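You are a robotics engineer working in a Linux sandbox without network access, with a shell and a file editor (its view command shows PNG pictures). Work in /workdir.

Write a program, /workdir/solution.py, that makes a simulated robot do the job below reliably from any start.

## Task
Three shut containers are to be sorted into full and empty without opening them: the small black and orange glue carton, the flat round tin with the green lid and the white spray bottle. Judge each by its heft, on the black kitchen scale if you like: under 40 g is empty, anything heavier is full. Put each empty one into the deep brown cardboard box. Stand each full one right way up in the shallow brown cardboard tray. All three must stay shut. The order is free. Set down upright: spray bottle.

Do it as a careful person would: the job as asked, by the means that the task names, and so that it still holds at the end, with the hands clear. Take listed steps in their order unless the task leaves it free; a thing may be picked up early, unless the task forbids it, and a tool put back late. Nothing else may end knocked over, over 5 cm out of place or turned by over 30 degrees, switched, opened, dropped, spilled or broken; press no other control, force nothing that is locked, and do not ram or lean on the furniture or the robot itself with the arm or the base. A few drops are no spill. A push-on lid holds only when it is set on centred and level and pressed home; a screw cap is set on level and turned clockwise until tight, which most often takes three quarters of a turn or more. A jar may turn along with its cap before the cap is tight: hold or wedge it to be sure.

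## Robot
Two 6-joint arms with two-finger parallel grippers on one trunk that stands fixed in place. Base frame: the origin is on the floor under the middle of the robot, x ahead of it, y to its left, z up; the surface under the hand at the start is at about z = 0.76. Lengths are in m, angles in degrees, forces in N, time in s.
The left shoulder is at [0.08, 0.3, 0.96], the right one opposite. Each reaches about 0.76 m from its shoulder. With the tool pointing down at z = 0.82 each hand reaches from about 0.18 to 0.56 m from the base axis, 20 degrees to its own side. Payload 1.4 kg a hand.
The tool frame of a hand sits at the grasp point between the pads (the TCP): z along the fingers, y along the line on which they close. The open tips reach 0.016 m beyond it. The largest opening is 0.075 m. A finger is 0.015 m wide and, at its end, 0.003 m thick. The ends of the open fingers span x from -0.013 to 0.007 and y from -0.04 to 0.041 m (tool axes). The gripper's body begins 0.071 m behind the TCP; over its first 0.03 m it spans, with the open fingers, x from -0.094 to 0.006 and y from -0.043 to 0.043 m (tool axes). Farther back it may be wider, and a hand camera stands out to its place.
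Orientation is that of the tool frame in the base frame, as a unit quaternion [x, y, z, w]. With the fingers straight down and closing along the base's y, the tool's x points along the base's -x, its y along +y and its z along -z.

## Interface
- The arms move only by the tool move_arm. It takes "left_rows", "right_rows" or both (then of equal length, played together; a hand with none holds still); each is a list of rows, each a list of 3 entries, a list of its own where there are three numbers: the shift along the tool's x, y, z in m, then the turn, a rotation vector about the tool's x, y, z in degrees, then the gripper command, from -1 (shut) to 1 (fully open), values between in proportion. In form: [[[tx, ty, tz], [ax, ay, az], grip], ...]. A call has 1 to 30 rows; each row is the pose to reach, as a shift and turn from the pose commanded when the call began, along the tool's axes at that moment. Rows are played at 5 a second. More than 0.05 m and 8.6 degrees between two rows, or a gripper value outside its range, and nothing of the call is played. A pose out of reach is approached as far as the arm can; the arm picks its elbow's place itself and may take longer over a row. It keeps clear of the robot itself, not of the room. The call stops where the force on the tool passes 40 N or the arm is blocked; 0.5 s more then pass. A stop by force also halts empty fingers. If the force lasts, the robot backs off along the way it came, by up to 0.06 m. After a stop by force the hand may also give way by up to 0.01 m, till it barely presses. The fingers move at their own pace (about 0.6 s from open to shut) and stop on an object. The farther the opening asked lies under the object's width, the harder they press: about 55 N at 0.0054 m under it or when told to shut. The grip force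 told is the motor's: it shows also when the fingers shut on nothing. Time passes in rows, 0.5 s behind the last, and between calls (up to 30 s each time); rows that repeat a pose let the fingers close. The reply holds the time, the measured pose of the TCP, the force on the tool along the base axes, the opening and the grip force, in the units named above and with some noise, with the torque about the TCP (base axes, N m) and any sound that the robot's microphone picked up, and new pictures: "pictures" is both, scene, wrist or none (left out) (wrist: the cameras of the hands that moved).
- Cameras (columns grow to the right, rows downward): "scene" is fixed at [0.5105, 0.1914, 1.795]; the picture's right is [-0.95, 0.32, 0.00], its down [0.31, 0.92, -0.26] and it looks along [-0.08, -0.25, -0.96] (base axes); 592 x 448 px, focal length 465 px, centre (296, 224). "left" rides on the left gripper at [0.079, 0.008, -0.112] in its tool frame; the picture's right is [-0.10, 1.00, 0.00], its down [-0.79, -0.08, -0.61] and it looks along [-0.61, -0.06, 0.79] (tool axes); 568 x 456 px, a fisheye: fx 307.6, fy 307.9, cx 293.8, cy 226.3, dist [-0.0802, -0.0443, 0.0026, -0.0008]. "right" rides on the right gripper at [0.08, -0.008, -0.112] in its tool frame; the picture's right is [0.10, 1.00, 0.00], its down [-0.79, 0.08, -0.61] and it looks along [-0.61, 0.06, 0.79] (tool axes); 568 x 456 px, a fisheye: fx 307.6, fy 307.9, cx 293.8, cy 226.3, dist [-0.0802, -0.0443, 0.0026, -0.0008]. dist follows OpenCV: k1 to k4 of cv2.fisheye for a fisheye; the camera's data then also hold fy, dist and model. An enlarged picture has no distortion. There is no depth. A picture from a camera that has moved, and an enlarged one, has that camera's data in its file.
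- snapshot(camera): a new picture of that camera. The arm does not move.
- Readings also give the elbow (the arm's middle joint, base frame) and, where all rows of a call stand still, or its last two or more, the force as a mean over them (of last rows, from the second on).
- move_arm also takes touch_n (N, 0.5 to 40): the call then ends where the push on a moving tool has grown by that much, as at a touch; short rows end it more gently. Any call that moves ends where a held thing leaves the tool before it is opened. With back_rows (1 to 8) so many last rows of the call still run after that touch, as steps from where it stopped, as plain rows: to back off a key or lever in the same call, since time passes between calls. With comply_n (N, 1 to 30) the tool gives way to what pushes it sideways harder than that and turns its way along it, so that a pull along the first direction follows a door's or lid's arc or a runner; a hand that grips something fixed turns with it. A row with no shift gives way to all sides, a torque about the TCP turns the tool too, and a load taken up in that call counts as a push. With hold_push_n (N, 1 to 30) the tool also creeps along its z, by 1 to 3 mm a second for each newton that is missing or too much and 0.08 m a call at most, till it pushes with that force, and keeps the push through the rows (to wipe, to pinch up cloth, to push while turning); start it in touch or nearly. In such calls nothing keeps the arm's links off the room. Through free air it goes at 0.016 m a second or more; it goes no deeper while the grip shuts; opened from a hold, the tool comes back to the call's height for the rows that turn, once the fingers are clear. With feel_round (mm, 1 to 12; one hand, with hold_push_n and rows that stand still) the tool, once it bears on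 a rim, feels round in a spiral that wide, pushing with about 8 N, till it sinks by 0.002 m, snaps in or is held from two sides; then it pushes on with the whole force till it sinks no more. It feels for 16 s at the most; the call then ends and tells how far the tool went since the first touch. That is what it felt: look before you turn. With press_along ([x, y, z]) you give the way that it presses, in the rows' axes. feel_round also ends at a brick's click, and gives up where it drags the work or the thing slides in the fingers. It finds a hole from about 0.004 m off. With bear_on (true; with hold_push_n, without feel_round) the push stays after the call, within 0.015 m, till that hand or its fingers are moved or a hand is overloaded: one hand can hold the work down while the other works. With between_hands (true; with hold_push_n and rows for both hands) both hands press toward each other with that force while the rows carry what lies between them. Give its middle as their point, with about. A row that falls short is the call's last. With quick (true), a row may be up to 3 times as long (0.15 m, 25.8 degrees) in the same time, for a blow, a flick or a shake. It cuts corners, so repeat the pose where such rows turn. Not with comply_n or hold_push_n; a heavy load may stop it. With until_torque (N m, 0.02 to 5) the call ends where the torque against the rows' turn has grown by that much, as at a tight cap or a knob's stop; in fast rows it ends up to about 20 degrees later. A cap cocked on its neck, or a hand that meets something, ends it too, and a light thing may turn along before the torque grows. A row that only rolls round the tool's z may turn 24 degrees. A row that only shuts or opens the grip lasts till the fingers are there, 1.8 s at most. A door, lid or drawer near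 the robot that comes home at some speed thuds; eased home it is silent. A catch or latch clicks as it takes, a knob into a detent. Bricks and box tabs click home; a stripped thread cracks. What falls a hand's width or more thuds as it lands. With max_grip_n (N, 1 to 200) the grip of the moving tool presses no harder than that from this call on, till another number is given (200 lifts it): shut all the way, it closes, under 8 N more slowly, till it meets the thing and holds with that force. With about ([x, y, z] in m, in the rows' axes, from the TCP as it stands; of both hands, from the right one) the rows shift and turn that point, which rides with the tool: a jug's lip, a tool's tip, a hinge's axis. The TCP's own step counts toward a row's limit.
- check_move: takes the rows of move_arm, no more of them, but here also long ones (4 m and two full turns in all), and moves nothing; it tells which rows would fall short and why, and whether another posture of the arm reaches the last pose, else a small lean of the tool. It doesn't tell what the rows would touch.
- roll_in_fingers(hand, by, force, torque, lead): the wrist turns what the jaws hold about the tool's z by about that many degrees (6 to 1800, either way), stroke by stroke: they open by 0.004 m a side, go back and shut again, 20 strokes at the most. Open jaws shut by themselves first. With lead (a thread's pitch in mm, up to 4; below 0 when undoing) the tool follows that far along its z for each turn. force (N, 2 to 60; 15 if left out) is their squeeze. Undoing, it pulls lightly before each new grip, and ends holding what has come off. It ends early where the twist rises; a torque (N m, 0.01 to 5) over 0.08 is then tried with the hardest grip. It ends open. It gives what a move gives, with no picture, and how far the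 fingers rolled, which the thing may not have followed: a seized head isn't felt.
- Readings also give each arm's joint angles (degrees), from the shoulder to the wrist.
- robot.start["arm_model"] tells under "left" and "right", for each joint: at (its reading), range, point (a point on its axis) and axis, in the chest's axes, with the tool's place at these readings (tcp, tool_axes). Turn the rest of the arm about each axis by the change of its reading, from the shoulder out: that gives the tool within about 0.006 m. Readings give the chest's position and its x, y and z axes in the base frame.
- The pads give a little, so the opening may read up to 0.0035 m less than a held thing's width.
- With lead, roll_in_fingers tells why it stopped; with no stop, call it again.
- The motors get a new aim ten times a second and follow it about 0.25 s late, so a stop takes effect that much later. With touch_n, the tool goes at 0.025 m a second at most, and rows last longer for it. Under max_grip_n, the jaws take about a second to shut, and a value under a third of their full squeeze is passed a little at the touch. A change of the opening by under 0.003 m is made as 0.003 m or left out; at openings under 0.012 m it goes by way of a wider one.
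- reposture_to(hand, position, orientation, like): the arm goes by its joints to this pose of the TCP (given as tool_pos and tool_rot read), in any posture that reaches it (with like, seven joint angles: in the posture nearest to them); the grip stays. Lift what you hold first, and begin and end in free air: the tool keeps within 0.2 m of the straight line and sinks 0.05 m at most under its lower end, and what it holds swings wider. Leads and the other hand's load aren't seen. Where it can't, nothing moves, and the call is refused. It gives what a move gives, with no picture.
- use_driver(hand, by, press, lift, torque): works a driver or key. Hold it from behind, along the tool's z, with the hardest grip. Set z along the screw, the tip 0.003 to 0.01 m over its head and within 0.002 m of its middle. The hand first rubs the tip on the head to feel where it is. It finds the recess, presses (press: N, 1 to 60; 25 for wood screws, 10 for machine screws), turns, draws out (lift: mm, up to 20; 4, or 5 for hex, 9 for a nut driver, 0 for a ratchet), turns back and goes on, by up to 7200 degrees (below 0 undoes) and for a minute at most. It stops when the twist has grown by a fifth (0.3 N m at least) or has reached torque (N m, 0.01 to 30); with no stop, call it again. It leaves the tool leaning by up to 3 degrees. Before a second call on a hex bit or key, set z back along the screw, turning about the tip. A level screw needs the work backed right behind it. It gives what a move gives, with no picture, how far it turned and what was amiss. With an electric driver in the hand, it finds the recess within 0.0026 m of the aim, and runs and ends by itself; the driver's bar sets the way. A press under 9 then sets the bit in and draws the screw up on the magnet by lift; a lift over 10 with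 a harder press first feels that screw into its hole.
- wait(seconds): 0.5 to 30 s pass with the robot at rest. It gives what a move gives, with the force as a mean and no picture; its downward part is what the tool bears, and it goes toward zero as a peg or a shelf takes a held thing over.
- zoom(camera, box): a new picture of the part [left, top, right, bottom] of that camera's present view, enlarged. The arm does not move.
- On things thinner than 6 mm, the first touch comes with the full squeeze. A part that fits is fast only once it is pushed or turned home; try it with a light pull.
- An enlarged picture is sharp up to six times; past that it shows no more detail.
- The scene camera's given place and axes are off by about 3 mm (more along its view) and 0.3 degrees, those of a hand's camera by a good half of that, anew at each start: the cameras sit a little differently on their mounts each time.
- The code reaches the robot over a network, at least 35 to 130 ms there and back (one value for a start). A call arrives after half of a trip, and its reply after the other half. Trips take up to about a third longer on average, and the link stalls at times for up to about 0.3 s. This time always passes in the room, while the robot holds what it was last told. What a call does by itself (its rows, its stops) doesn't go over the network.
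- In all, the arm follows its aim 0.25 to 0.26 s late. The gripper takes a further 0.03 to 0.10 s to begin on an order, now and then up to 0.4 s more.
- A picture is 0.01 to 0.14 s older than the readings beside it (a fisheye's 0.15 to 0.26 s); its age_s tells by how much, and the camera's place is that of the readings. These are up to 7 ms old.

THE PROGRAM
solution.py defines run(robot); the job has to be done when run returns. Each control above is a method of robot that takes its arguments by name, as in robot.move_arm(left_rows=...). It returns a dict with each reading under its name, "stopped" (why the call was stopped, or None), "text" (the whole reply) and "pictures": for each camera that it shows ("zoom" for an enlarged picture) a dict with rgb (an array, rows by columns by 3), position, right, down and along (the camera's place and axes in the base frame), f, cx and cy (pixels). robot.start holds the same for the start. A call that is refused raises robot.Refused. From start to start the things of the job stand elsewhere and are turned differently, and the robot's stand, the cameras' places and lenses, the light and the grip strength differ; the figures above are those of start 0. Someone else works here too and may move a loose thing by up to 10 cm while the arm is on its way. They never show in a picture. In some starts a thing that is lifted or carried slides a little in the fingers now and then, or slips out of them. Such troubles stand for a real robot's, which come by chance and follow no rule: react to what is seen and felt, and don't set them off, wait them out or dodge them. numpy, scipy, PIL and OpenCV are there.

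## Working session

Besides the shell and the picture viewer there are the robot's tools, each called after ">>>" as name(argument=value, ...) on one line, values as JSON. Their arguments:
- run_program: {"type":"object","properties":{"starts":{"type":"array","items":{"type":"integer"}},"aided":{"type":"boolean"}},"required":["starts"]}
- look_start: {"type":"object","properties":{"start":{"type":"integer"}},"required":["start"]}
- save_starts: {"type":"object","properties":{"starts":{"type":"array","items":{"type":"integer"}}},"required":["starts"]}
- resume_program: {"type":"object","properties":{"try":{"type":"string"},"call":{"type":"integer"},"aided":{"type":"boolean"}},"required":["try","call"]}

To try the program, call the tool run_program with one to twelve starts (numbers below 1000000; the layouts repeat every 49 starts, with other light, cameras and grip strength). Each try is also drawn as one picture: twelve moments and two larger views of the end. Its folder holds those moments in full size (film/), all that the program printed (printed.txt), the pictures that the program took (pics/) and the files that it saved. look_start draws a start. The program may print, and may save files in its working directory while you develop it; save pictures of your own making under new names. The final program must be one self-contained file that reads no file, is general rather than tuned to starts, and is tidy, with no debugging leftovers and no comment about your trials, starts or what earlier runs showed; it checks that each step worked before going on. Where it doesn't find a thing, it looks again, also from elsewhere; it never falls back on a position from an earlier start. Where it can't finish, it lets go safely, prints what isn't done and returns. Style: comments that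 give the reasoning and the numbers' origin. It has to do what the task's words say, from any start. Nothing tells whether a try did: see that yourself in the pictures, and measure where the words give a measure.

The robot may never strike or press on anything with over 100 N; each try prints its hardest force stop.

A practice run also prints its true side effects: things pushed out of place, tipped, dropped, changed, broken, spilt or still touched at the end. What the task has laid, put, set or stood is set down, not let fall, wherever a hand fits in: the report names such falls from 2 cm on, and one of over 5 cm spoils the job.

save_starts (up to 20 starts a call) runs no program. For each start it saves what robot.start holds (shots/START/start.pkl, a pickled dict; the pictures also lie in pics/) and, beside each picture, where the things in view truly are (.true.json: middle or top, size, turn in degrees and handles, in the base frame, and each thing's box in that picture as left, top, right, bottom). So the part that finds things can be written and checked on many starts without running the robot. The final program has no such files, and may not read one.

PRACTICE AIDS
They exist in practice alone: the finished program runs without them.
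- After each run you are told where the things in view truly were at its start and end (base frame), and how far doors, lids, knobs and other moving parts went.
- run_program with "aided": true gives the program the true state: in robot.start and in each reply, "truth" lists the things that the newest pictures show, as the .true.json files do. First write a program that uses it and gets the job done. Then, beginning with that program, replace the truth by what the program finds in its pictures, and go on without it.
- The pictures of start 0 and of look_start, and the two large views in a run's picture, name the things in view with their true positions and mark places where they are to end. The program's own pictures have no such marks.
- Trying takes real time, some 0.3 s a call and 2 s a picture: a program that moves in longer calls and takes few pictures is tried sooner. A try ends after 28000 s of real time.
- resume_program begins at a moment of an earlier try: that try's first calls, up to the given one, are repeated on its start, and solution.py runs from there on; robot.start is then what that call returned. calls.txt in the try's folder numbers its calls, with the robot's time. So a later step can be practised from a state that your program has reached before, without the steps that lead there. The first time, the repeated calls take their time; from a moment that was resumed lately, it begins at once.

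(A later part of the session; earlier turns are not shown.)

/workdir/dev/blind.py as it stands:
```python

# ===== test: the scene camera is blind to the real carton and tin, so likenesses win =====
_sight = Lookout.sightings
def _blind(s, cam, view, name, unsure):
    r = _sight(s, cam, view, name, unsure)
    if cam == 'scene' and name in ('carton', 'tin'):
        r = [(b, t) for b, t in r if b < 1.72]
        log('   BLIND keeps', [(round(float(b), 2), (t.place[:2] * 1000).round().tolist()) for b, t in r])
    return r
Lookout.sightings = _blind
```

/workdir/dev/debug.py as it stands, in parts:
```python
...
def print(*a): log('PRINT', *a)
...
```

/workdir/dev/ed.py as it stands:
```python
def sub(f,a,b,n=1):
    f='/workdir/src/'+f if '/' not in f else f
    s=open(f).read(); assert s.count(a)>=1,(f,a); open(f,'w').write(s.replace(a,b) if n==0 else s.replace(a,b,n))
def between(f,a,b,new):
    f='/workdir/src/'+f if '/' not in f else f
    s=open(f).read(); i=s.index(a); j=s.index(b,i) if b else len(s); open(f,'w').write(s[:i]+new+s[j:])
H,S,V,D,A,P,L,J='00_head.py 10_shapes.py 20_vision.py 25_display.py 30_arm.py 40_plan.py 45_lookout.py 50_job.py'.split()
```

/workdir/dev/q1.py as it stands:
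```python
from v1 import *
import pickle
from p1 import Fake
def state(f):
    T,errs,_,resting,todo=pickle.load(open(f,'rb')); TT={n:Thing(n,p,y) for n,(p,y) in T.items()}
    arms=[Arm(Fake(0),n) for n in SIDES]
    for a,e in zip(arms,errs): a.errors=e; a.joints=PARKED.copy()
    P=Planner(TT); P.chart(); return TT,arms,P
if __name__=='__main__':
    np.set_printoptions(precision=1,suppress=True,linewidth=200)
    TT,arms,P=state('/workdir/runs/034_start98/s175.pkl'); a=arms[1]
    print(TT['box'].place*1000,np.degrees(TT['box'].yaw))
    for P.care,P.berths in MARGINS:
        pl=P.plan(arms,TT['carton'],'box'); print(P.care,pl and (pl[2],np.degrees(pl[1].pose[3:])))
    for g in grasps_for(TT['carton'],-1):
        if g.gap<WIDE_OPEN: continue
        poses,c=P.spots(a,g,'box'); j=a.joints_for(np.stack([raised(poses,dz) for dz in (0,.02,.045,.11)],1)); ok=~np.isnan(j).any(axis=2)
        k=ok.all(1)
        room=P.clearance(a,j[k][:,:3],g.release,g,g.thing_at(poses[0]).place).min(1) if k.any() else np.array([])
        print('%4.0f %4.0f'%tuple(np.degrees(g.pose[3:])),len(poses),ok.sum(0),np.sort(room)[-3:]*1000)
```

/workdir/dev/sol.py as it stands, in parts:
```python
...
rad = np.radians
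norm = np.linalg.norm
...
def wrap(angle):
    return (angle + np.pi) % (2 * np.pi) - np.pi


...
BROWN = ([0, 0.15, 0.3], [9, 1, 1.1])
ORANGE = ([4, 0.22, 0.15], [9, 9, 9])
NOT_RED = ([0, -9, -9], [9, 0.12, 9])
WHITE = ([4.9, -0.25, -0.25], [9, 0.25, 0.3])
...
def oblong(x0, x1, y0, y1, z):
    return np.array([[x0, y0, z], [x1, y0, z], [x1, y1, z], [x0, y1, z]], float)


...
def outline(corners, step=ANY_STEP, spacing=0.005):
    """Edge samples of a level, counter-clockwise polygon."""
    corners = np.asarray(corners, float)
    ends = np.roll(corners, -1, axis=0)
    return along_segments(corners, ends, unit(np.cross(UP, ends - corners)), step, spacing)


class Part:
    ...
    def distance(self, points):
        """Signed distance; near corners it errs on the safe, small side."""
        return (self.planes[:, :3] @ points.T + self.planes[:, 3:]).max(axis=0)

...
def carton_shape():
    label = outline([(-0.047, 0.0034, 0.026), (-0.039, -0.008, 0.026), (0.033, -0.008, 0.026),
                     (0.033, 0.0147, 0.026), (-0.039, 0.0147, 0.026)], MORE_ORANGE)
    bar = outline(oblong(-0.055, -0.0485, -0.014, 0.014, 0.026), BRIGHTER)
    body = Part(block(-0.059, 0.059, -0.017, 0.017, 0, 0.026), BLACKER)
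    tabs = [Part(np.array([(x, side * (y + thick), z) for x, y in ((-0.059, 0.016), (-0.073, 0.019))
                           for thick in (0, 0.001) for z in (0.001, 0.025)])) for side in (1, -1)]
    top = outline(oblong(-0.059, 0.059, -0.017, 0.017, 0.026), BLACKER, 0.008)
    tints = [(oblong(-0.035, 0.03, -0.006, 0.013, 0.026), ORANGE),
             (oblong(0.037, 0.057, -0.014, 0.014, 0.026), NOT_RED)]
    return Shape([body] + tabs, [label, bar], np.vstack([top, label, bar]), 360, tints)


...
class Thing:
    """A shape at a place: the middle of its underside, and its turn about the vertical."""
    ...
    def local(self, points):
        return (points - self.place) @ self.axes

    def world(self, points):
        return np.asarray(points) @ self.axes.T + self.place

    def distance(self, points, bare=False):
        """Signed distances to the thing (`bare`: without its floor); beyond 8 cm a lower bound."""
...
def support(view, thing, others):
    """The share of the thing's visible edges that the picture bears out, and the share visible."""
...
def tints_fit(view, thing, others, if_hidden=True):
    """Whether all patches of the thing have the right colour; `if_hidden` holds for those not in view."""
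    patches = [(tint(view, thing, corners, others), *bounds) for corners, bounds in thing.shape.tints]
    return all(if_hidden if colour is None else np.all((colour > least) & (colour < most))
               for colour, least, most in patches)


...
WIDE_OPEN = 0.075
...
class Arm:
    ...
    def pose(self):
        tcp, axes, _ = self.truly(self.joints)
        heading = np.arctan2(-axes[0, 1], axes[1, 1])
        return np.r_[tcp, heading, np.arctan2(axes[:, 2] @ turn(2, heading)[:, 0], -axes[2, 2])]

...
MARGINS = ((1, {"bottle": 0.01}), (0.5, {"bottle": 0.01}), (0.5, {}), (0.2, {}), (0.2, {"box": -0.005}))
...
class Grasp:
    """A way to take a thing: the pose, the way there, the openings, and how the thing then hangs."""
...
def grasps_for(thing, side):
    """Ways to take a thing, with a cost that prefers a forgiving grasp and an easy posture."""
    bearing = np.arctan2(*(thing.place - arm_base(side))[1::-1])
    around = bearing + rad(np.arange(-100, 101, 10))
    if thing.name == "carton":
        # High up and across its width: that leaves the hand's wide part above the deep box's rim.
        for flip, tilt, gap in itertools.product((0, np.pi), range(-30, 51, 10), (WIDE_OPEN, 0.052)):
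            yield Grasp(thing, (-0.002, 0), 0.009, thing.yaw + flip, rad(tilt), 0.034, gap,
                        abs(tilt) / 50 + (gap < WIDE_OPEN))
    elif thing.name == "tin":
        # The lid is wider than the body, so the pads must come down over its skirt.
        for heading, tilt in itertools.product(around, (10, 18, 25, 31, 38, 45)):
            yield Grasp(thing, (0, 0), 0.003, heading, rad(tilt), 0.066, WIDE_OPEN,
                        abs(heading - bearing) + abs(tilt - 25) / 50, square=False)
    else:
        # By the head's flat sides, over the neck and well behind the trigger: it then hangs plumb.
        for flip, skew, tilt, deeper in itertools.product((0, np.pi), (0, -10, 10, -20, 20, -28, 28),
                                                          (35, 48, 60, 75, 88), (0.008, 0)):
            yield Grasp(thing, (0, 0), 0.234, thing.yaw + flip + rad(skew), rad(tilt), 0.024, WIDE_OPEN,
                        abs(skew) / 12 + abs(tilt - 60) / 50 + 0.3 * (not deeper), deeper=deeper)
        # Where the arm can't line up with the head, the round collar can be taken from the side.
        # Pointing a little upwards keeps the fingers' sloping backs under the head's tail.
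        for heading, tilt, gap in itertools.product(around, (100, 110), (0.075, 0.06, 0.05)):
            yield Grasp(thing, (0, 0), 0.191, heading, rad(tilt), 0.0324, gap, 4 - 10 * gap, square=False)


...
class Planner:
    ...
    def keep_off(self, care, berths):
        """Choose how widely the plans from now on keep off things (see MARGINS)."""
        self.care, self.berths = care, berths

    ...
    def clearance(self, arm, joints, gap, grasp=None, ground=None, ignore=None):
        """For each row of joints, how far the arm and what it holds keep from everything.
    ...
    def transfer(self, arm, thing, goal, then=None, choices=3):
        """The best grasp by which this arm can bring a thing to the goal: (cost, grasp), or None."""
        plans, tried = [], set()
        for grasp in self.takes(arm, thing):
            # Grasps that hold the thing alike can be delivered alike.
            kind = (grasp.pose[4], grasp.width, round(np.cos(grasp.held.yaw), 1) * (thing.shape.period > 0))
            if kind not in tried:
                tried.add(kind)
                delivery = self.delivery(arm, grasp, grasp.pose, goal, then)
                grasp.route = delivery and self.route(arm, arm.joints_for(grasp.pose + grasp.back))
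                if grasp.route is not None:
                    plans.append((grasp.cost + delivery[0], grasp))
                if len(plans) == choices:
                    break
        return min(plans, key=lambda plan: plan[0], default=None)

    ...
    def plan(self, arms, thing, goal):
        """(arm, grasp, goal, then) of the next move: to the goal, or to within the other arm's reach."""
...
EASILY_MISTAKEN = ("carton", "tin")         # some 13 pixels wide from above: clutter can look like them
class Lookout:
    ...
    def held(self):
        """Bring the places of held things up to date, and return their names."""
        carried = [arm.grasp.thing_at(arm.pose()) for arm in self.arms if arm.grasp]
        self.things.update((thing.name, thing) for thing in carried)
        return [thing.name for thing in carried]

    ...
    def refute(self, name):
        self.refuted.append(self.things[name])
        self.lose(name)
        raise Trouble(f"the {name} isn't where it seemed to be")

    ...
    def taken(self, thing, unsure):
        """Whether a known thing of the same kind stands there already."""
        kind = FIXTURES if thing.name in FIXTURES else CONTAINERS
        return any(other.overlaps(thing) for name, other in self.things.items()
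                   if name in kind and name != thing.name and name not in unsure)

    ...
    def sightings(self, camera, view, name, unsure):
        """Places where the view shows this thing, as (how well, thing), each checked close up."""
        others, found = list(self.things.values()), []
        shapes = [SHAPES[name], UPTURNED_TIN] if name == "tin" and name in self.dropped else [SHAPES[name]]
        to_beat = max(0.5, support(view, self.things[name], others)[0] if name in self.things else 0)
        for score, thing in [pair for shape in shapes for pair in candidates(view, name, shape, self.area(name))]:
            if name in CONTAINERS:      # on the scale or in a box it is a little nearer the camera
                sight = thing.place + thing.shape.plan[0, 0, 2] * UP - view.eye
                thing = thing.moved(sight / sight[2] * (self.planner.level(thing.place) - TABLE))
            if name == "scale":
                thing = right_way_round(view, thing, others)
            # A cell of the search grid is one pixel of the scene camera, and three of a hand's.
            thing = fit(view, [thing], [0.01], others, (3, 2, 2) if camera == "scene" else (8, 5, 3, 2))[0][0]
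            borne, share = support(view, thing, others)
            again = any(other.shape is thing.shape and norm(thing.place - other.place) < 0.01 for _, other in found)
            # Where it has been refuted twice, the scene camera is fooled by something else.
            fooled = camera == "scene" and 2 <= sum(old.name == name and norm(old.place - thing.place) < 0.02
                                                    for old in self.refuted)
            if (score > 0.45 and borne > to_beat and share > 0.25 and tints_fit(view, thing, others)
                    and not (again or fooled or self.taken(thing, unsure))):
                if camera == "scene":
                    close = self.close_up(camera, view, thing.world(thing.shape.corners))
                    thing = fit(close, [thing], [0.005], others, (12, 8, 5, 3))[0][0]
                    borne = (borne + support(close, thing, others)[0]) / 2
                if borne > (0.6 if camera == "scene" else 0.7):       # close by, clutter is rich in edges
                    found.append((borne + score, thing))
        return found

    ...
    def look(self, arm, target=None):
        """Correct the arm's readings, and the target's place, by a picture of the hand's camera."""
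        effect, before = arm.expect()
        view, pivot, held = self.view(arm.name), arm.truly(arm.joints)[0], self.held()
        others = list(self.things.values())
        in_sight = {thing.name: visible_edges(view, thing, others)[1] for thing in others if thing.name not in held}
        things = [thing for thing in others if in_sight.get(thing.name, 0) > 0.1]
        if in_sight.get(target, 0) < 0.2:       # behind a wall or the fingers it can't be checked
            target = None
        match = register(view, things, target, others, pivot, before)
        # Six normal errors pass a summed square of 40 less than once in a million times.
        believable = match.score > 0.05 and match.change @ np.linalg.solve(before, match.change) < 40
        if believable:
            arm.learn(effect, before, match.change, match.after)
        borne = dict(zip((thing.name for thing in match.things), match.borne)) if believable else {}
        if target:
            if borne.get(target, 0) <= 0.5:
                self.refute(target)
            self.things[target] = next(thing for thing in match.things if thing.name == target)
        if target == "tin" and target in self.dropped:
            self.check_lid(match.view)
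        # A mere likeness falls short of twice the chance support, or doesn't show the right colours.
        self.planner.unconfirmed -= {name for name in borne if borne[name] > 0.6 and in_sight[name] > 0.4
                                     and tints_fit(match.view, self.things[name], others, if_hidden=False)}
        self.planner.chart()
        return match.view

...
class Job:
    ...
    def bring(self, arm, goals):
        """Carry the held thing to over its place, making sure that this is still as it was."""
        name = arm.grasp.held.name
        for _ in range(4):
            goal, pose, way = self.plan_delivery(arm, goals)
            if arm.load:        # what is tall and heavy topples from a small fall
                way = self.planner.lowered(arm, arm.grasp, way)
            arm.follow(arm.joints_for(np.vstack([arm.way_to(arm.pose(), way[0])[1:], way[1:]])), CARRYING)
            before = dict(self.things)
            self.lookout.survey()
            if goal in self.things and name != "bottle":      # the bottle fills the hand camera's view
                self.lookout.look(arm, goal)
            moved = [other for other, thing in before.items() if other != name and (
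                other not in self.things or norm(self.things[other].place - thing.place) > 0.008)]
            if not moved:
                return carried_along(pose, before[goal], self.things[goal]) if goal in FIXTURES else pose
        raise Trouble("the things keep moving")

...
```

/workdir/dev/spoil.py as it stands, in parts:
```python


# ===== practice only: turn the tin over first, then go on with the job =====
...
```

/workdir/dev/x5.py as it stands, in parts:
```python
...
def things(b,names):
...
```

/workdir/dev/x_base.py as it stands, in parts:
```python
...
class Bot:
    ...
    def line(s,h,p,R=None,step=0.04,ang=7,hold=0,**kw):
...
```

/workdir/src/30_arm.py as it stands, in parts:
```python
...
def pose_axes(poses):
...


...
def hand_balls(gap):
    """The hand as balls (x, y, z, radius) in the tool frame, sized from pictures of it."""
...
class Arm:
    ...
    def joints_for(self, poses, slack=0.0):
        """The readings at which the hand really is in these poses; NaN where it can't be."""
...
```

```bash
cd /workdir; cp -r src src_ctx10_backup; cd dev; export OMP_NUM_THREADS=1 OPENBLAS_NUM_THREADS=1
python3 - <<'EOF'
from ed import *
sub(S,'''ORANGE = ([4, 0.22, 0.15], [9, 9, 9])
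''','''ORANGE = ([3.7, 0.22, 0.15], [9, 9, 9])
BLACK = ([0, -9, -9], [5.6, 0.2, 9])
''')
sub(S,'(oblong(0.037, 0.057, -0.014, 0.014, 0.026), NOT_RED)]','(oblong(0.037, 0.057, -0.014, 0.014, 0.026), BLACK)]')
sub(L,'''        to_beat = max(0.5, support(view, self.things[name], others)[0] if name in self.things else 0)
''','''        to_beat = max(0.5, support(view, self.things[name], others)[0] if name in self.things else 0)
        # Close by, clutter is rich in edges, so a small thing has to show its colours as well.
        # The black carton needs little else: on the black scale it has no outline.
        colours_optional = camera == "scene" or name not in EASILY_MISTAKEN
        enough = 0.6 if camera == "scene" else 0.55 if name == "carton" else 0.7
''')
sub(L,'''            if (score > 0.45 and borne > to_beat and share > 0.25 and tints_fit(view, thing, others)
                    and not (again or fooled or self.taken(thing, unsure))):''','''            if (score > 0.45 and borne > to_beat and share > 0.25 and not (again or fooled)
                    and tints_fit(view, thing, others, colours_optional) and not self.taken(thing, unsure)):''')
sub(L,'''                if borne > (0.6 if camera == "scene" else 0.7):       # close by, clutter is rich in edges
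''','''                if borne > enough:
''')
sub(L,'''        if target:
            if borne.get(target, 0) <= 0.5:
                self.refute(target)
            self.things[target] = next(thing for thing in match.things if thing.name == target)
''','''        if target:
            seen = next((thing for thing in match.things if thing.name == target), None)
            # Other edges can bear out up to 0.7 of a small outline in the wrong place, but not its colours.
            doubtful = seen and target in EASILY_MISTAKEN and not tints_fit(match.view, seen, others)
            if borne.get(target, 0) <= (0.7 if doubtful else 0.5):
                self.refute(target)
            self.things[target] = seen
''')
sub(J,'''            moved = [other for other, thing in before.items() if other != name and (
                other not in self.things or norm(self.things[other].place - thing.place) > 0.008)]
''','''            # The pose follows its goal, so that may be off by more: past the held thing the
            # camera sees little of it, and places it to only a centimetre or two.
            moved = [other for other, thing in before.items() if other != name and (
                other not in self.things
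                or norm(self.things[other].place - thing.place) > (0.02 if other == goal else 0.008))]
''')
sub(P,'''        for flip, tilt, gap in itertools.product((0, np.pi), range(-30, 51, 10), (WIDE_OPEN, 0.052)):
            yield Grasp(thing, (-0.002, 0), 0.009, thing.yaw + flip, rad(tilt), 0.034, gap,
                        abs(tilt) / 50 + (gap < WIDE_OPEN))
''','''        # At the end of its reach the hand has to come askew, and the fingers turn the carton into line.
        openings = [(0, 0.052)] + [(skew, WIDE_OPEN) for skew in (0, -15, 15, -30, 30)]
        for flip, tilt, (skew, gap) in itertools.product((0, np.pi), range(-30, 51, 10), openings):
            yield Grasp(thing, (-0.002, 0), 0.009, thing.yaw + flip + rad(skew), rad(tilt), 0.034, gap,
                        abs(tilt) / 50 + abs(skew) / 5 + (gap < WIDE_OPEN))
''')
EOF
cat build.sh; cat sol.py 2>/dev/null | head -12; cat p1.py | head -70; cd ..; grep -h "look [a-z]* tin" runs/03[4-9]*/log.txt runs/040*/log.txt | grep -o " tin:[0-9.]*/[0-9.]*" | sort | head -8
```

```text
cd /workdir; cat src/[0-9]*.py > dev/sol.py
if [ "$1" = dbg ]; then cat dev/sol.py dev/debug.py > solution.py; fi
if [ "$1" = final ]; then cp dev/sol.py solution.py; fi
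python3 -m py_compile dev/sol.py
if [ "$1" = spoil ]; then cat dev/sol.py dev/debug.py dev/spoil.py > solution.py; fi
if [ "$1" = blind ]; then cat dev/sol.py dev/debug.py dev/blind.py > solution.py; fi
"""Sort a glue carton, a tin and a spray bottle into full (tray) and empty (deep box).

The scene camera finds the things. The hand cameras correct the arms' readings against those
things and check each one again just before the hand closes on it or sets it down. A thing is
hefted as it is lifted; what is too light for the arm to feel is weighed on the scale. Every
move is planned against the known shapes, and the job goes on from a fresh look after each step,
so a thing that was moved or has slipped is simply found and taken again.

Lengths are in m, forces in N and angles in radians unless a name or comment says otherwise.
"""
import collections
import copy
from v1 import *
class Fake:
    def __init__(s,i): s.start=start(i)
def things_of(i):
    TT=true_things(truth(i))
    for k in (i+49,i-49):
        if 0<=k<60: TT={**true_things(truth(k)),**TT}
    if 'tray' not in TT: TT['tray']=Thing('tray',[.48,.3,.76],1.4)
    return TT
def perturb(TT,arms,i,seed):
    if not seed: return
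    r=np.random.default_rng(1000*seed+i); d=np.r_[r.normal(0,.004,2),0]
    for n in TT: TT[n]=TT[n].moved(d+np.r_[r.normal(0,.002,2),0],r.normal(0,.02))
    for a in arms: a.errors=r.normal(0,1,21)*ERROR_SIZES*np.r_[[.7]*9,[.4]*6,[1]*6]
def sim(i,seed=0,verd={'carton':'box','tin':'tray','bottle':'tray'}):
    TT=things_of(i); f=Fake(i); arms=[Arm(f,n) for n in SIDES]; perturb(TT,arms,i,seed); P=Planner(TT); P.chart()
    for a in arms: a.joints=PARKED.copy()
    todo={'carton':['scale',verd['carton']],'tin':['scale',verd['tin']],'bottle':[verd['bottle']]}; out=[]; t0=time.time()
    for step in range(12):
        left=[n for n in todo if todo[n]]
        if not left: break
        left.sort(key=lambda n:(P.under(TT[n].place) or TRUNK[0]).name!='scale')
        plan=None
        for P.berths,n,P.care in [(b,n,c) for b,c in [m[::-1] for m in MARGINS] for n in left]:
            if todo[n][0]=='scale' and any(m!=n and P.under(TT[m].place) is TT['scale'] for m in todo): continue
            plan=P.plan(arms,TT[n],todo[n][0])
            if plan: break
        if not plan: out.append('STUCK '+str([(n,todo[n][0]) for n in left])); import pickle; pickle.dump(({n:(t.place,t.yaw) for n,t in TT.items()},[a.errors for a in arms],None,P.resting,todo),open(f'/tmp/stuck_{i}_{seed}.pkl','wb')); break
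        a,g,goal,then=plan; c,pose,way=P.delivery(a,g,g.pose,goal,then)
        r=P.route(a,a.joints_for(g.pose+g.back))
        room=P.clearance(a,a.joints_for(pose),g.release,g,g.thing_at(pose).place)
        out.append(f"{n[0]}{a.name[0].upper()}>{goal[:2]}({np.degrees(g.pose[4]):.0f} m{room*1000:.0f}{' c%.1f'%g.cost if g.cost>1.8 else ''}{' neck' if g.width==.0324 else ''}{' sk' if n=='bottle' and g.square and abs(np.sin(g.pose[3]-TT[n].yaw))>.1 else ''}{' LOW' if P.care<1 else ''}{' DROP%.0f'%(1000*h) if (h:=g.thing_at(pose).place[2]-P.level(g.thing_at(pose).place))>.008 else ''}{' NOBERTH' if not P.berths else ' GRAZE' if 'box' in P.berths else ''}{' NOROUTE' if r is None else ''})")
        TT[n]=g.thing_at(pose)
        if goal!='table': todo[n].pop(0)
    print(i,seed,f'{time.time()-t0:.0f}s',' '.join(out),flush=True)
if __name__=='__main__':
    for seed in eval(sys.argv[2]) if len(sys.argv)>2 else [0]:
        for i in eval(sys.argv[1]): sim(i,seed)
 tin:0.54/0.89
 tin:0.56/0.94
 tin:0.61/1.00
 tin:0.65/0.89
 tin:0.71/0.97
 tin:0.75/1.00
 tin:0.75/1.00
 tin:0.76/1.00
```

```bash
cd /workdir; sh dev/build.sh dbg; cd dev; export OMP_NUM_THREADS=1 OPENBLAS_NUM_THREADS=1
cat > q7.py <<'EOF'
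from q1 import *
import time,sys
np.set_printoptions(precision=1,suppress=True,linewidth=200)
TT,arms,P=state('/workdir/runs/040_start147/s088.pkl')
for m in MARGINS:
    P.keep_off(*m); t0=time.time(); pl=P.plan(arms,TT['carton'],'box')
    print(m,pl and (pl[0].name,pl[2],np.degrees(pl[1].pose[3:]),np.degrees(wrap(pl[1].pose[3]-TT['carton'].yaw)),pl[1].cost),'%.1fs'%(time.time()-t0))
# the carton anywhere on this farthest scale
sc=TT['scale']; r=np.random.default_rng(int(sys.argv[1])); bad=0
for k in range(25):
    t=Thing('carton',sc.world([r.uniform(.03,.1),r.uniform(-.07,.05),.018]),r.uniform(0,2*np.pi)); TT['carton']=t
    for m in MARGINS:
        P.keep_off(*m); pl=P.plan(arms,t,'box')
        if pl: break
    print(t.place[:2]*1000,'%4.0f'%np.degrees(wrap(t.yaw)),pl and (m[0],pl[2],'tilt %.0f skew %.0f'%(np.degrees(pl[1].pose[4]),np.degrees(wrap(2*(pl[1].pose[3]-t.yaw))/2))),flush=True)
EOF
timeout 500 python3 q7.py 0
```

```text
(1, {'bottle': 0.01}) None 0.1s
(0.5, {'bottle': 0.01}) None 0.1s
(0.5, {}) None 0.1s
(0.2, {}) None 0.1s
(0.2, {'box': -0.005}) None 0.1s
[ 605.5 -565.4]   15 (0.2, 'box', 'tilt 40 skew 0')
[ 562.1 -500.2]  -31 (1, 'box', 'tilt 20 skew 0')
[ 603.4 -510.2] -164 (0.2, 'box', 'tilt 50 skew 0')
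[ 626.4 -499.8]    1 (0.2, 'box', 'tilt 40 skew 0')
[ 621.  -593.7]  -97 (0.2, 'box', 'tilt 50 skew 30')
[ 573.2 -494.2] -165 (1, 'box', 'tilt 30 skew 0')
[ 581.9 -547. ]   10 (1, 'box', 'tilt 30 skew 0')
[ 569.6 -517.3] -127 (1, 'box', 'tilt -20 skew -15')
[ 604.  -551.7]   -1 (1, 'box', 'tilt 30 skew -30')
[ 629.6 -515.5] -126 (0.2, 'box', 'tilt 50 skew -30')
[ 609.1 -551.1]   49 (0.2, 'box', 'tilt 50 skew -30')
[ 611.4 -534.7]  112 (0.2, 'box', 'tilt 50 skew 30')
[ 594.9 -491. ]  -24 (1, 'box', 'tilt 30 skew 0')
[ 586.  -529.2]  116 (1, 'box', 'tilt 30 skew 30')
[ 602.5 -557.2]  141 (0.2, 'box', 'tilt 50 skew 0')
[ 623.3 -570.5] -136 (0.2, 'box', 'tilt 50 skew -30')
[ 566.8 -497.9]  -77 (1, 'box', 'tilt 20 skew 15')
[ 577.6 -492.6]   21 (1, 'box', 'tilt 30 skew 0')
[ 584.5 -579.7]  162 (0.5, 'box', 'tilt 30 skew 0')
[ 616.7 -570.1]   19 (0.2, 'box', 'tilt 50 skew 0')
[ 589.3 -573.9]   33 (0.2, 'box', 'tilt 40 skew -15')
[ 601.6 -561.9] -118 None
[ 574.9 -484.7]  131 (1, 'box', 'tilt 20 skew 15')
[ 568.3 -522.3]  -26 (1, 'box', 'tilt 30 skew 0')
[ 591.7 -483.2]  180 (1, 'box', 'tilt 30 skew 0')
```

```bash
cd /workdir/dev; export OMP_NUM_THREADS=1 OPENBLAS_NUM_THREADS=1; sed -n 1,75p ../src/30_arm.py
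cat > q8.py <<'EOF'
from q1 import *
np.set_printoptions(precision=0,suppress=True,linewidth=200)
TT,arms,P=state('/workdir/runs/040_start147/s088.pkl'); a=arms[1]; t=TT['carton']; print(t.place*1000,np.degrees(t.yaw))
for h in range(-120,100,10):
    row=[]
    for tilt in range(-50,71,10):
        g=Grasp(t,(0,0),.009,rad(h),rad(tilt),.034,.075,0,square=False)
        j=a.joints_for(np.array([g.pose+s*g.back for s in (0,.5,1)]))
        row.append(' . ' if np.isnan(j[0]).any() else ' ^ ' if np.isnan(j).any() else '%3.0f'%np.degrees(j[:,2].min()))
    print('%4d'%h,' '.join(row))
EOF
python3 q8.py
```

```text
# ---------------------------------------------------------------------------------------------
# The arms. A "pose" is (x, y, z, heading, tilt) of the TCP: the fingers close along a level
# line and point down, leaning by the tilt towards the heading. A carried thing stays upright
# as long as the tilt stays the same.
# ---------------------------------------------------------------------------------------------

SIDES = {"left": 1, "right": -1}
# Link sizes, read off robot.start["arm_model"]. Of its seven joint angles the third never moves.
MOVING_JOINTS = [0, 1, 3, 4, 5, 6]
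UPPER_ARM, FOREARM, WRIST_LINK = 0.264, np.array([0.245, 0, 0.06]), 0.074
WRIST_TO_TCP = np.array([0.044, 0, 0.1663])
# The joints' ranges, less room for the allowances below and for keeping off stretched postures.
JOINT_LOW, JOINT_HIGH = rad([-100, -60, 23, -76, 15, -113]), rad([100, 110, 168, 85, 165, 113])
RESERVE = rad(3)                   # of that room, what a move may use up once it is under way
# Measured by holding a load and by approaching one pose from both sides.
STIFFNESS = np.array([80, 80, 80, 10, 10, 10.0])                   # N m per radian
FLEX = 0.0006                      # m per N by which a loaded hand hangs lower than it is read
STICTION = rad([0.2, 0.65, 0.5, 0.5, 0.35, 0.3])
PARKED = rad([-55, -20, 60, 70, 90, 0])       # swung outwards and up, out of the scene camera's way
WIDE_OPEN = 0.075
LENS = np.array([0.08, 0, -0.112])            # the hand's camera in the tool frame
BALL = unit([way for way in itertools.product((-1, 0, 1), repeat=3) if any(way)])
# How wrong the readings may be (standard deviations): joint offsets, the tool's turn and shift,
# the base's shift, and last a turn and a shift that hold only near the present posture.
ERROR_SIZES = np.r_[rad([1, 1, 1, 2, 2, 2]), rad([2] * 3), [0.008] * 3, [0.01] * 3,
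                    rad([0.4] * 3), [0.002] * 3]


class Trouble(Exception):
    """A step did not go as planned; the job goes on from a fresh look."""


def arm_base(side):
    return np.array([0.06, 0.3 * side, 0.96])


def forward(side, joints):
    """TCP, tool axes, and points along the arm (shoulder, elbow, forearm's end, wrist, its motor)."""
    q = np.moveaxis(joints, -1, 0)
    plane = turn(2, -side * q[0])
    shoulder = arm_base(side) + 0.02 * plane[..., 0]
    elbow = shoulder + UPPER_ARM * (plane @ turn(1, q[1]))[..., 2]
    forearm = plane @ turn(1, q[1] + q[2] - np.pi / 2)
    knuckle, link = elbow + forearm @ FOREARM, forearm @ turn(1, q[3])
    wrist = knuckle + WRIST_LINK * link[..., 0]
    axes = link @ turn(2, side * (q[4] - np.pi / 2)) @ turn(0, -side * q[5]) @ turn(1, np.pi / 2)
    points = np.stack([shoulder, elbow, knuckle, wrist, wrist + 0.045 * link[..., 2]], axis=-2)
    return wrist + axes @ WRIST_TO_TCP, axes, points


def inverse(side, tcp, axes):
    """Joint angles for TCP places and tool axes, elbow up.

    Where the arm is up to a centimetre too short it reaches as far as it can; beyond that, NaN.
    """
    wrist = tcp - axes @ WRIST_TO_TCP - arm_base(side)
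    swing = np.arctan2(wrist[..., 1], wrist[..., 0])
    local = turn(2, -swing) @ axes
    yaw = np.arcsin(local[..., 1, 2].clip(-1, 1))
    pitch = np.arctan2(-local[..., 2, 2], local[..., 0, 2])
    rest = turn(2, -yaw) @ turn(1, -pitch) @ local
    out = np.hypot(wrist[..., 0], wrist[..., 1]) - 0.02 - WRIST_LINK * np.cos(pitch)
    up = wrist[..., 2] + WRIST_LINK * np.sin(pitch)
    fore = norm(FOREARM)
    cosine = (out ** 2 + up ** 2 - UPPER_ARM ** 2 - fore ** 2) / (2 * UPPER_ARM * fore)
    bend = np.where(np.hypot(out, up) < UPPER_ARM + fore + 0.01, np.arccos(cosine.clip(-1, 0.99)), np.nan)
    shoulder = np.arctan2(out, up) - np.arctan2(fore * np.sin(bend), UPPER_ARM + fore * np.cos(bend))
    elbow = bend + np.arctan2(FOREARM[2], FOREARM[0])
    return np.stack([-side * swing, shoulder, elbow, pitch - shoulder - elbow + np.pi / 2,
                     np.pi / 2 + side * yaw, -side * np.arctan2(rest[..., 2, 1], rest[..., 1, 1])], axis=-1)


def pose_axes(poses):
    return turn(2, poses[..., 3]) @ turn(1, np.pi - poses[..., 4])

[ 595. -538.  778.] 74.00719173797344
-120  .   .   .   .   .   .   .   .   .   .   .   .   . 
-110  .   .   .   .   .   .   .   .   .   .   .   .   . 
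-100  .   .   .   .   .   .   .   .   .   .   .   .   . 
 -90  .   .   .   .   .   .   .   .   .   .   ^   31  46
 -80  .   .   .   .   .   .   .   .   .   ^   48  62  73
 -70  .   .   .   .   .   .   .   .   ^   46  64  77  86
 -60  .   .   .   .   .   .   .   .   ^   57  74  86  95
 -50  .   .   .   .   .   .   .   .   35  63  80  93 102
 -40  .   .   .   .   .   .   .   .   41  67  84  97 106
 -30  .   .   .   .   .   .   .   .   43  69  86  99 108
 -20  .   .   .   .   .   .   .   .   42  69  86  99 108
 -10  .   .   .   .   .   .   .   .   39  67  84  97 106
   0  .   .   .   .   .   .   .   .   32  63  80  93 102
  10  .   .   .   .   .   .   .   .   ^   55  73  86  96
  20  .   .   .   .   .   .   .   .   .   44  63  77  87
  30  .   .   .   .   .   .   .   .   .   ^   47  62  73
  40  .   .   .   .   .   .   .   .   .   .   .   31  47
  50  .   .   .   .   .   .   .   .   .   .   .   .   . 
  60  .   .   .   .   .   .   .   .   .   .   .   .   . 
  70  .   .   .   .   .   .   .   .   .   .   .   .   . 
  80  .   .   .   .   .   .   .   .   .   .   .   .   . 
  90  .   .   .   .   .   .   .   .   .   .   .   .   . 
```

```bash
cd /workdir/dev; export OMP_NUM_THREADS=1 OPENBLAS_NUM_THREADS=1; sed -n 76,125p ../src/30_arm.py
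cat > q8.py <<'EOF'
from q1 import *
np.set_printoptions(precision=0,suppress=True,linewidth=200)
TT,arms,P=state('/workdir/runs/040_start147/s088.pkl'); a=arms[1]; t=TT['carton']; P.keep_off(*MARGINS[0])
for spot in (0,.04):
 for tips in (.009,.014):
  for skew in (20,30,40):
    row=[]
    for tilt in (35,40,45,50,55):
        g=Grasp(t,(spot,0),tips,t.yaw+np.pi+rad(skew),rad(tilt),.034,.075,0)
        j=a.joints_for(np.array([g.pose+s*g.back for s in (0,.5,1)]))
        fits=min((t.distance((g.pose+s*g.back)[:3]+hand_balls(.075)[:,:3]@pose_axes(g.pose).T)-hand_balls(.075)[:,3]).min() for s in np.linspace(0,.6,6))
        room=P.clearance(a,j,g.gap,ground=t.place,ignore='carton').min()
        row.append('   .  f%3.0f      '%(fits*1000) if np.isnan(j).any() else 'e%3.0f f%3.0f r%3.0f  '%(np.degrees(j[:,2].min()),fits*1000,room*1000))
    print(spot,tips,skew,' '.join(row))
EOF
python3 q8.py
```

```text
def raised(poses, by):
    return poses + np.multiply.outer(by, [0, 0, 1, 0, 0])


def finger_outline(gap):
    """Corners of both fingers in the tool frame: three-cornered plates that thicken to the root."""
    levels = [(0.016, -0.013, 0.003), (0, -0.027, 0.008), (-0.025, -0.05, 0.015), (-0.05, -0.095, 0.028)]
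    return [np.array([(x, side * (gap / 2 + y), z) for z, back, thick in levels
                      for x in (0.007, back) for y in (0, thick)]) for side in (1, -1)]


@functools.cache
def hand_balls(gap):
    """The hand as balls (x, y, z, radius) in the tool frame, sized from pictures of it."""
    balls = []
    for z, back, thick in [(0.0145, -0.013, 0.003), (0.007, -0.021, 0.006), (-0.002, -0.029, 0.009),
                           (-0.013, -0.039, 0.012), (-0.026, -0.051, 0.016), (-0.042, -0.08, 0.026)]:
        r = thick / 2
        for x in np.linspace(0.007 - r, back + r, 2 + int((0.007 - back) / (0.005 + thick))):
            balls += [(x, side * (gap / 2 + r), z, r) for side in (1, -1)]
    balls += [(x, y, -0.066, 0.012) for x in np.linspace(-0.084, -0.004, 6)
              for y in np.linspace(-0.036, 0.036, 5)]                                   # racks
    balls += [(x, y, -0.093, 0.022) for x in (-0.074, -0.044, -0.014) for y in (-0.022, 0, 0.022)]
    balls += [(-0.044, 0, z, 0.035) for z in (-0.12, -0.145)]                           # wrist
    balls += [(x, 0, -0.125, 0.012) for x in (0.01, 0.03, 0.05)] + [(0.085, 0, -0.12, 0.026)]  # camera
    return np.array(balls)


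class Arm:
    """One arm: its readings, what is known of their errors, and moves that allow for soft joints."""

    def __init__(self, robot, name):
        self.robot, self.name, self.side = robot, name, SIDES[name]
        self.errors, self.doubt = np.zeros(21), np.diag(ERROR_SIZES ** 2)
        self.looked_from = None        # joints at the last look with the hand's camera
        self.grasp = None              # how it holds a thing, if it does
        self.way_out = None            # a pose to back off to, while the hand is at a thing
        self.load = 0.0                # the weight that the commands allow for
        self.trim = np.zeros(6)        # and what they add to that, learnt on the way
        self.grip = 1.0
        self.note(robot.start)
        self.command, self.lead = self.joints, np.zeros(6)

    def note(self, reply):
        self.joints = rad(np.array(reply[self.name + "_joint angles"])[MOVING_JOINTS])
        self.tcp = np.array(reply[self.name + "_tool_pos"])
        self.axes = Rotation.from_quat(reply[self.name + "_tool_rot"]).as_matrix()
        self.gap = reply[self.name + "_finger_gap"]
        exact = inverse(self.side, self.tcp, self.axes)     # the pose is read finer than the angles
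0 0.009 20    .  f 12          .  f 12          .  f 10       e 30 f  8 r-22   e 40 f  8 r-22  
0 0.009 30    .  f  7       e 35 f  6 r-27   e 47 f  5 r-25   e 55 f  5 r-23   e 62 f  5 r-22  
0 0.009 40 e 38 f  4 r-15   e 51 f  3 r-19   e 60 f  2 r-21   e 68 f  0 r-23   e 75 f -1 r-24  
0 0.014 20    .  f 12          .  f 12          .  f 12       e 28 f 11 r-22   e 39 f 11 r-22  
0 0.014 30    .  f  9       e 33 f  8 r-25   e 46 f  7 r-25   e 55 f  5 r-23   e 62 f  5 r-22  
0 0.014 40 e 36 f  4 r-12   e 50 f  3 r-19   e 60 f  3 r-21   e 68 f  3 r-23   e 75 f  3 r-24  
0.04 0.009 20    .  f 12          .  f 12          .  f 12          .  f 11       e 27 f 11 r-22  
0.04 0.009 30    .  f  9       e 29 f  9 r -8   e 42 f  9 r -7   e 51 f  9 r -6   e 58 f  9 r -6  
0.04 0.009 40 e 36 f  4 r -2   e 49 f  4 r  2   e 58 f  5 r -1   e 66 f  5 r  3   e 73 f  5 r -4  
0.04 0.014 20    .  f 12          .  f 12          .  f 12          .  f 11       e 24 f 11 r-22  
0.04 0.014 30    .  f  9       e 27 f  9 r -8   e 41 f  9 r -7   e 50 f  9 r -6   e 57 f  9 r -6  
0.04 0.014 40 e 34 f  5 r -2   e 48 f  5 r  2   e 58 f  5 r  4   e 65 f  5 r  4   e 72 f  5 r -3  
```

```bash
cd /workdir/dev; export OMP_NUM_THREADS=1 OPENBLAS_NUM_THREADS=1
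cat > q8.py <<'EOF'
from q1 import *
np.set_printoptions(precision=0,suppress=True,linewidth=200)
TT,arms,P=state('/workdir/runs/040_start147/s088.pkl'); a=arms[1]; t=TT['carton']; P.keep_off(*MARGINS[0])
for spot in (-.045,0,.045):
  for base,skew in ((np.pi,30),(np.pi,40),(0,-40),(0,-50)):
    row=[]
    for tilt in (40,45,50,55):
        g=Grasp(t,(spot,0),.009,t.yaw+base+rad(skew),rad(tilt),.034,.075,0)
        j=a.joints_for(np.array([g.pose+s*g.back for s in (0,.5,1)]))
        B=hand_balls(.075); pts=g.pose[:3]+B[:,:3]@pose_axes(g.pose).T
        fits=(t.distance(pts)-B[:,3]).min()
        room=P.clearance(a,j,g.gap,ground=t.place,ignore='carton').min()
        box=(TT['box'].distance(pts)-B[:,3]).min(); low=B[:,2]>0
        row.append('%-26s'%('   .' if np.isnan(j).any() else 'e%3.0f f%3.0f r%3.0f box%3.0f z%3.0f'%(np.degrees(j[:,2].min()),fits*1000,room*1000,box*1000,1000*((pts[:,2]-B[:,3])[~low].min()-.778))))
    print('%6.3f %4.0f'%(spot,np.degrees(wrap(g.pose[3]))),' '.join(row))
EOF
python3 q8.py
```

```text
-0.045  -76 e 36 f  6 r 16 box 16 z 21 e 48 f  5 r 13 box 13 z 20 e 57 f  5 r 11 box 11 z 11 e 65 f  5 r -3 box 11 z -3
-0.045  -66 e 50 f  3 r 21 box 25 z 21 e 61 f  2 r 20 box 22 z 20 e 69 f  0 r 11 box 20 z 11 e 76 f -1 r -3 box 19 z -3
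-0.045   34    .                          .                          .                          .                      
-0.045   24    .                       e 32 f -1 r 20 box113 z 20 e 45 f -1 r 11 box115 z 11 e 54 f -1 r -3 box117 z -3
 0.000  -76 e 35 f  6 r-27 box-27 z 21 e 47 f  5 r-25 box-25 z 20 e 55 f  5 r-23 box-23 z 11 e 62 f  5 r-22 box-22 z -3
 0.000  -66 e 51 f  3 r-19 box-19 z 21 e 60 f  2 r-21 box-21 z 20 e 68 f  0 r-23 box-23 z 11 e 75 f -1 r-24 box-24 z -3
 0.000   34    .                          .                       e 36 f  0 r  7 box 77 z 11 e 45 f -1 r -3 box 80 z -3
 0.000   24 e 36 f -3 r 21 box 72 z 21 e 49 f -3 r 20 box 73 z 20 e 58 f -4 r  7 box 74 z 11 e 65 f -4 r -7 box 76 z -3
 0.045  -76 e 28 f 10 r -9 box -9 z 21 e 41 f 10 r -8 box -8 z 20 e 50 f 10 r -8 box -8 z 11 e 57 f 11 r -8 box -8 z -3
 0.045  -66 e 48 f  4 r  7 box  7 z 21 e 58 f  5 r  4 box  4 z 20 e 66 f  5 r  3 box  3 z 11 e 72 f  5 r -3 box  0 z -3
 0.045   34 e 26 f  3 r 21 box 38 z 21 e 41 f  2 r 20 box 42 z 20 e 51 f  0 r  7 box 46 z 11 e 58 f -1 r -3 box 50 z -3
 0.045   24 e 48 f -3 r 21 box 36 z 21 e 58 f -3 r 20 box 39 z 20 e 66 f -4 r  7 box 42 z 11 e 73 f -4 r -7 box 45 z -3
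```

```bash
cd /workdir/dev; export OMP_NUM_THREADS=1 OPENBLAS_NUM_THREADS=1
python3 - <<'EOF'
from ed import *
sub(P,'''        # At the end of its reach the hand has to come askew, and the fingers turn the carton into line.
        openings = [(0, 0.052)] + [(skew, WIDE_OPEN) for skew in (0, -15, 15, -30, 30)]
        for flip, tilt, (skew, gap) in itertools.product((0, np.pi), range(-30, 51, 10), openings):
            yield Grasp(thing, (-0.002, 0), 0.009, thing.yaw + flip + rad(skew), rad(tilt), 0.034, gap,
                        abs(tilt) / 50 + abs(skew) / 5 + (gap < WIDE_OPEN))
''','''        # Where reach or room is short, the hand may take it near an end, or come askew: the fingers
        # then turn it into line.
        ways = [(0, 0, 0.052), *itertools.product((0, -0.04, 0.04), (0, -15, 15, -30, 30), [WIDE_OPEN])]
        for flip, tilt, (along, skew, gap) in itertools.product((0, np.pi), range(-30, 51, 10), ways):
            yield Grasp(thing, (along - 0.002, 0), 0.009, thing.yaw + flip + rad(skew), rad(tilt), 0.034, gap,
                        abs(tilt) / 50 + abs(skew) / 5 + 75 * abs(along) + (gap < WIDE_OPEN))
''')
sub(P,'''            kind = (grasp.pose[4], grasp.width, round(np.cos(grasp.held.yaw), 1) * (thing.shape.period > 0))
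''','''            kind = (grasp.pose[4], grasp.width, round(grasp.held.place[0] / 0.04),
                    round(np.cos(grasp.held.yaw), 1) * (thing.shape.period > 0))
''')
EOF
cat > askew.py <<'EOF'

# ===== test: only askew grasps of the carton; stop once it is in the box =====
_gf = grasps_for
def grasps_for(thing, side):
    for g in _gf(thing, side):
        if thing.name == 'carton':
            skew = abs(np.degrees(wrap(2 * (g.pose[3] - thing.yaw)) / 2)); off = abs(thing.local(g.pose[:3])[0]) > .025
            first = thing.place[2] < .77
            g.cost = abs(np.degrees(g.pose[4]) - (20 if first else 40)) / 20 + 10 * (skew < 25) + 5 * (off == first)
        yield g
Job.undone = lambda s, f=Job.undone: [n for n in f(s) if n == 'carton']
EOF
grep -q askew build.sh || echo 'if [ "$1" = askew ]; then cat dev/sol.py dev/debug.py dev/askew.py > solution.py; fi' >> build.sh
cd ..; sh dev/build.sh askew; cd dev; timeout 400 python3 q7.py 0
```

```text
(1, {'bottle': 0.01}) ('right', 'box', array([284.,  40.]), np.float64(-149.99999999999997), np.float64(10.845363949313711)) 0.1s
(0.5, {'bottle': 0.01}) ('right', 'box', array([284.,  40.]), np.float64(-149.99999999999997), np.float64(10.845363949313711)) 0.1s
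(0.5, {}) ('right', 'box', array([284.,  40.]), np.float64(-149.99999999999997), np.float64(10.845363949313711)) 0.1s
(0.2, {}) ('right', 'box', array([284.,  40.]), np.float64(-149.99999999999997), np.float64(10.845363949313711)) 0.1s
(0.2, {'box': -0.005}) ('right', 'box', array([284.,  40.]), np.float64(-149.99999999999997), np.float64(10.345363949313711)) 0.1s
[ 605.5 -565.4]   15 (0.5, 'box', 'tilt 50 skew 0')
[ 562.1 -500.2]  -31 (1, 'box', 'tilt 10 skew 0')
[ 603.4 -510.2] -164 (1, 'box', 'tilt 50 skew 0')
[ 626.4 -499.8]    1 (0.5, 'box', 'tilt 50 skew 0')
[ 621.  -593.7]  -97 (0.5, 'box', 'tilt 50 skew 30')
[ 573.2 -494.2] -165 (1, 'box', 'tilt 40 skew 0')
[ 581.9 -547. ]   10 (1, 'box', 'tilt 40 skew 0')
[ 569.6 -517.3] -127 (1, 'box', 'tilt -20 skew -15')
[ 604.  -551.7]   -1 (1, 'box', 'tilt 40 skew -15')
[ 629.6 -515.5] -126 (1, 'box', 'tilt 50 skew -30')
[ 609.1 -551.1]   49 (0.5, 'box', 'tilt 50 skew -30')
[ 611.4 -534.7]  112 (1, 'box', 'tilt 50 skew 0')
[ 594.9 -491. ]  -24 (1, 'box', 'tilt 40 skew 0')
[ 586.  -529.2]  116 (1, 'box', 'tilt 40 skew 0')
[ 602.5 -557.2]  141 (1, 'box', 'tilt 50 skew 0')
[ 623.3 -570.5] -136 (1, 'box', 'tilt 50 skew -30')
[ 566.8 -497.9]  -77 (1, 'box', 'tilt 20 skew 15')
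[ 577.6 -492.6]   21 (1, 'box', 'tilt 40 skew 0')
[ 584.5 -579.7]  162 (1, 'box', 'tilt 40 skew 0')
[ 616.7 -570.1]   19 (0.5, 'box', 'tilt 50 skew -15')
[ 589.3 -573.9]   33 (1, 'box', 'tilt 40 skew -30')
[ 601.6 -561.9] -118 (0.5, 'box', 'tilt 50 skew -30')
[ 574.9 -484.7]  131 (1, 'box', 'tilt 20 skew 15')
[ 568.3 -522.3]  -26 (1, 'box', 'tilt 40 skew 0')
[ 591.7 -483.2]  180 (1, 'box', 'tilt 40 skew 0')
```

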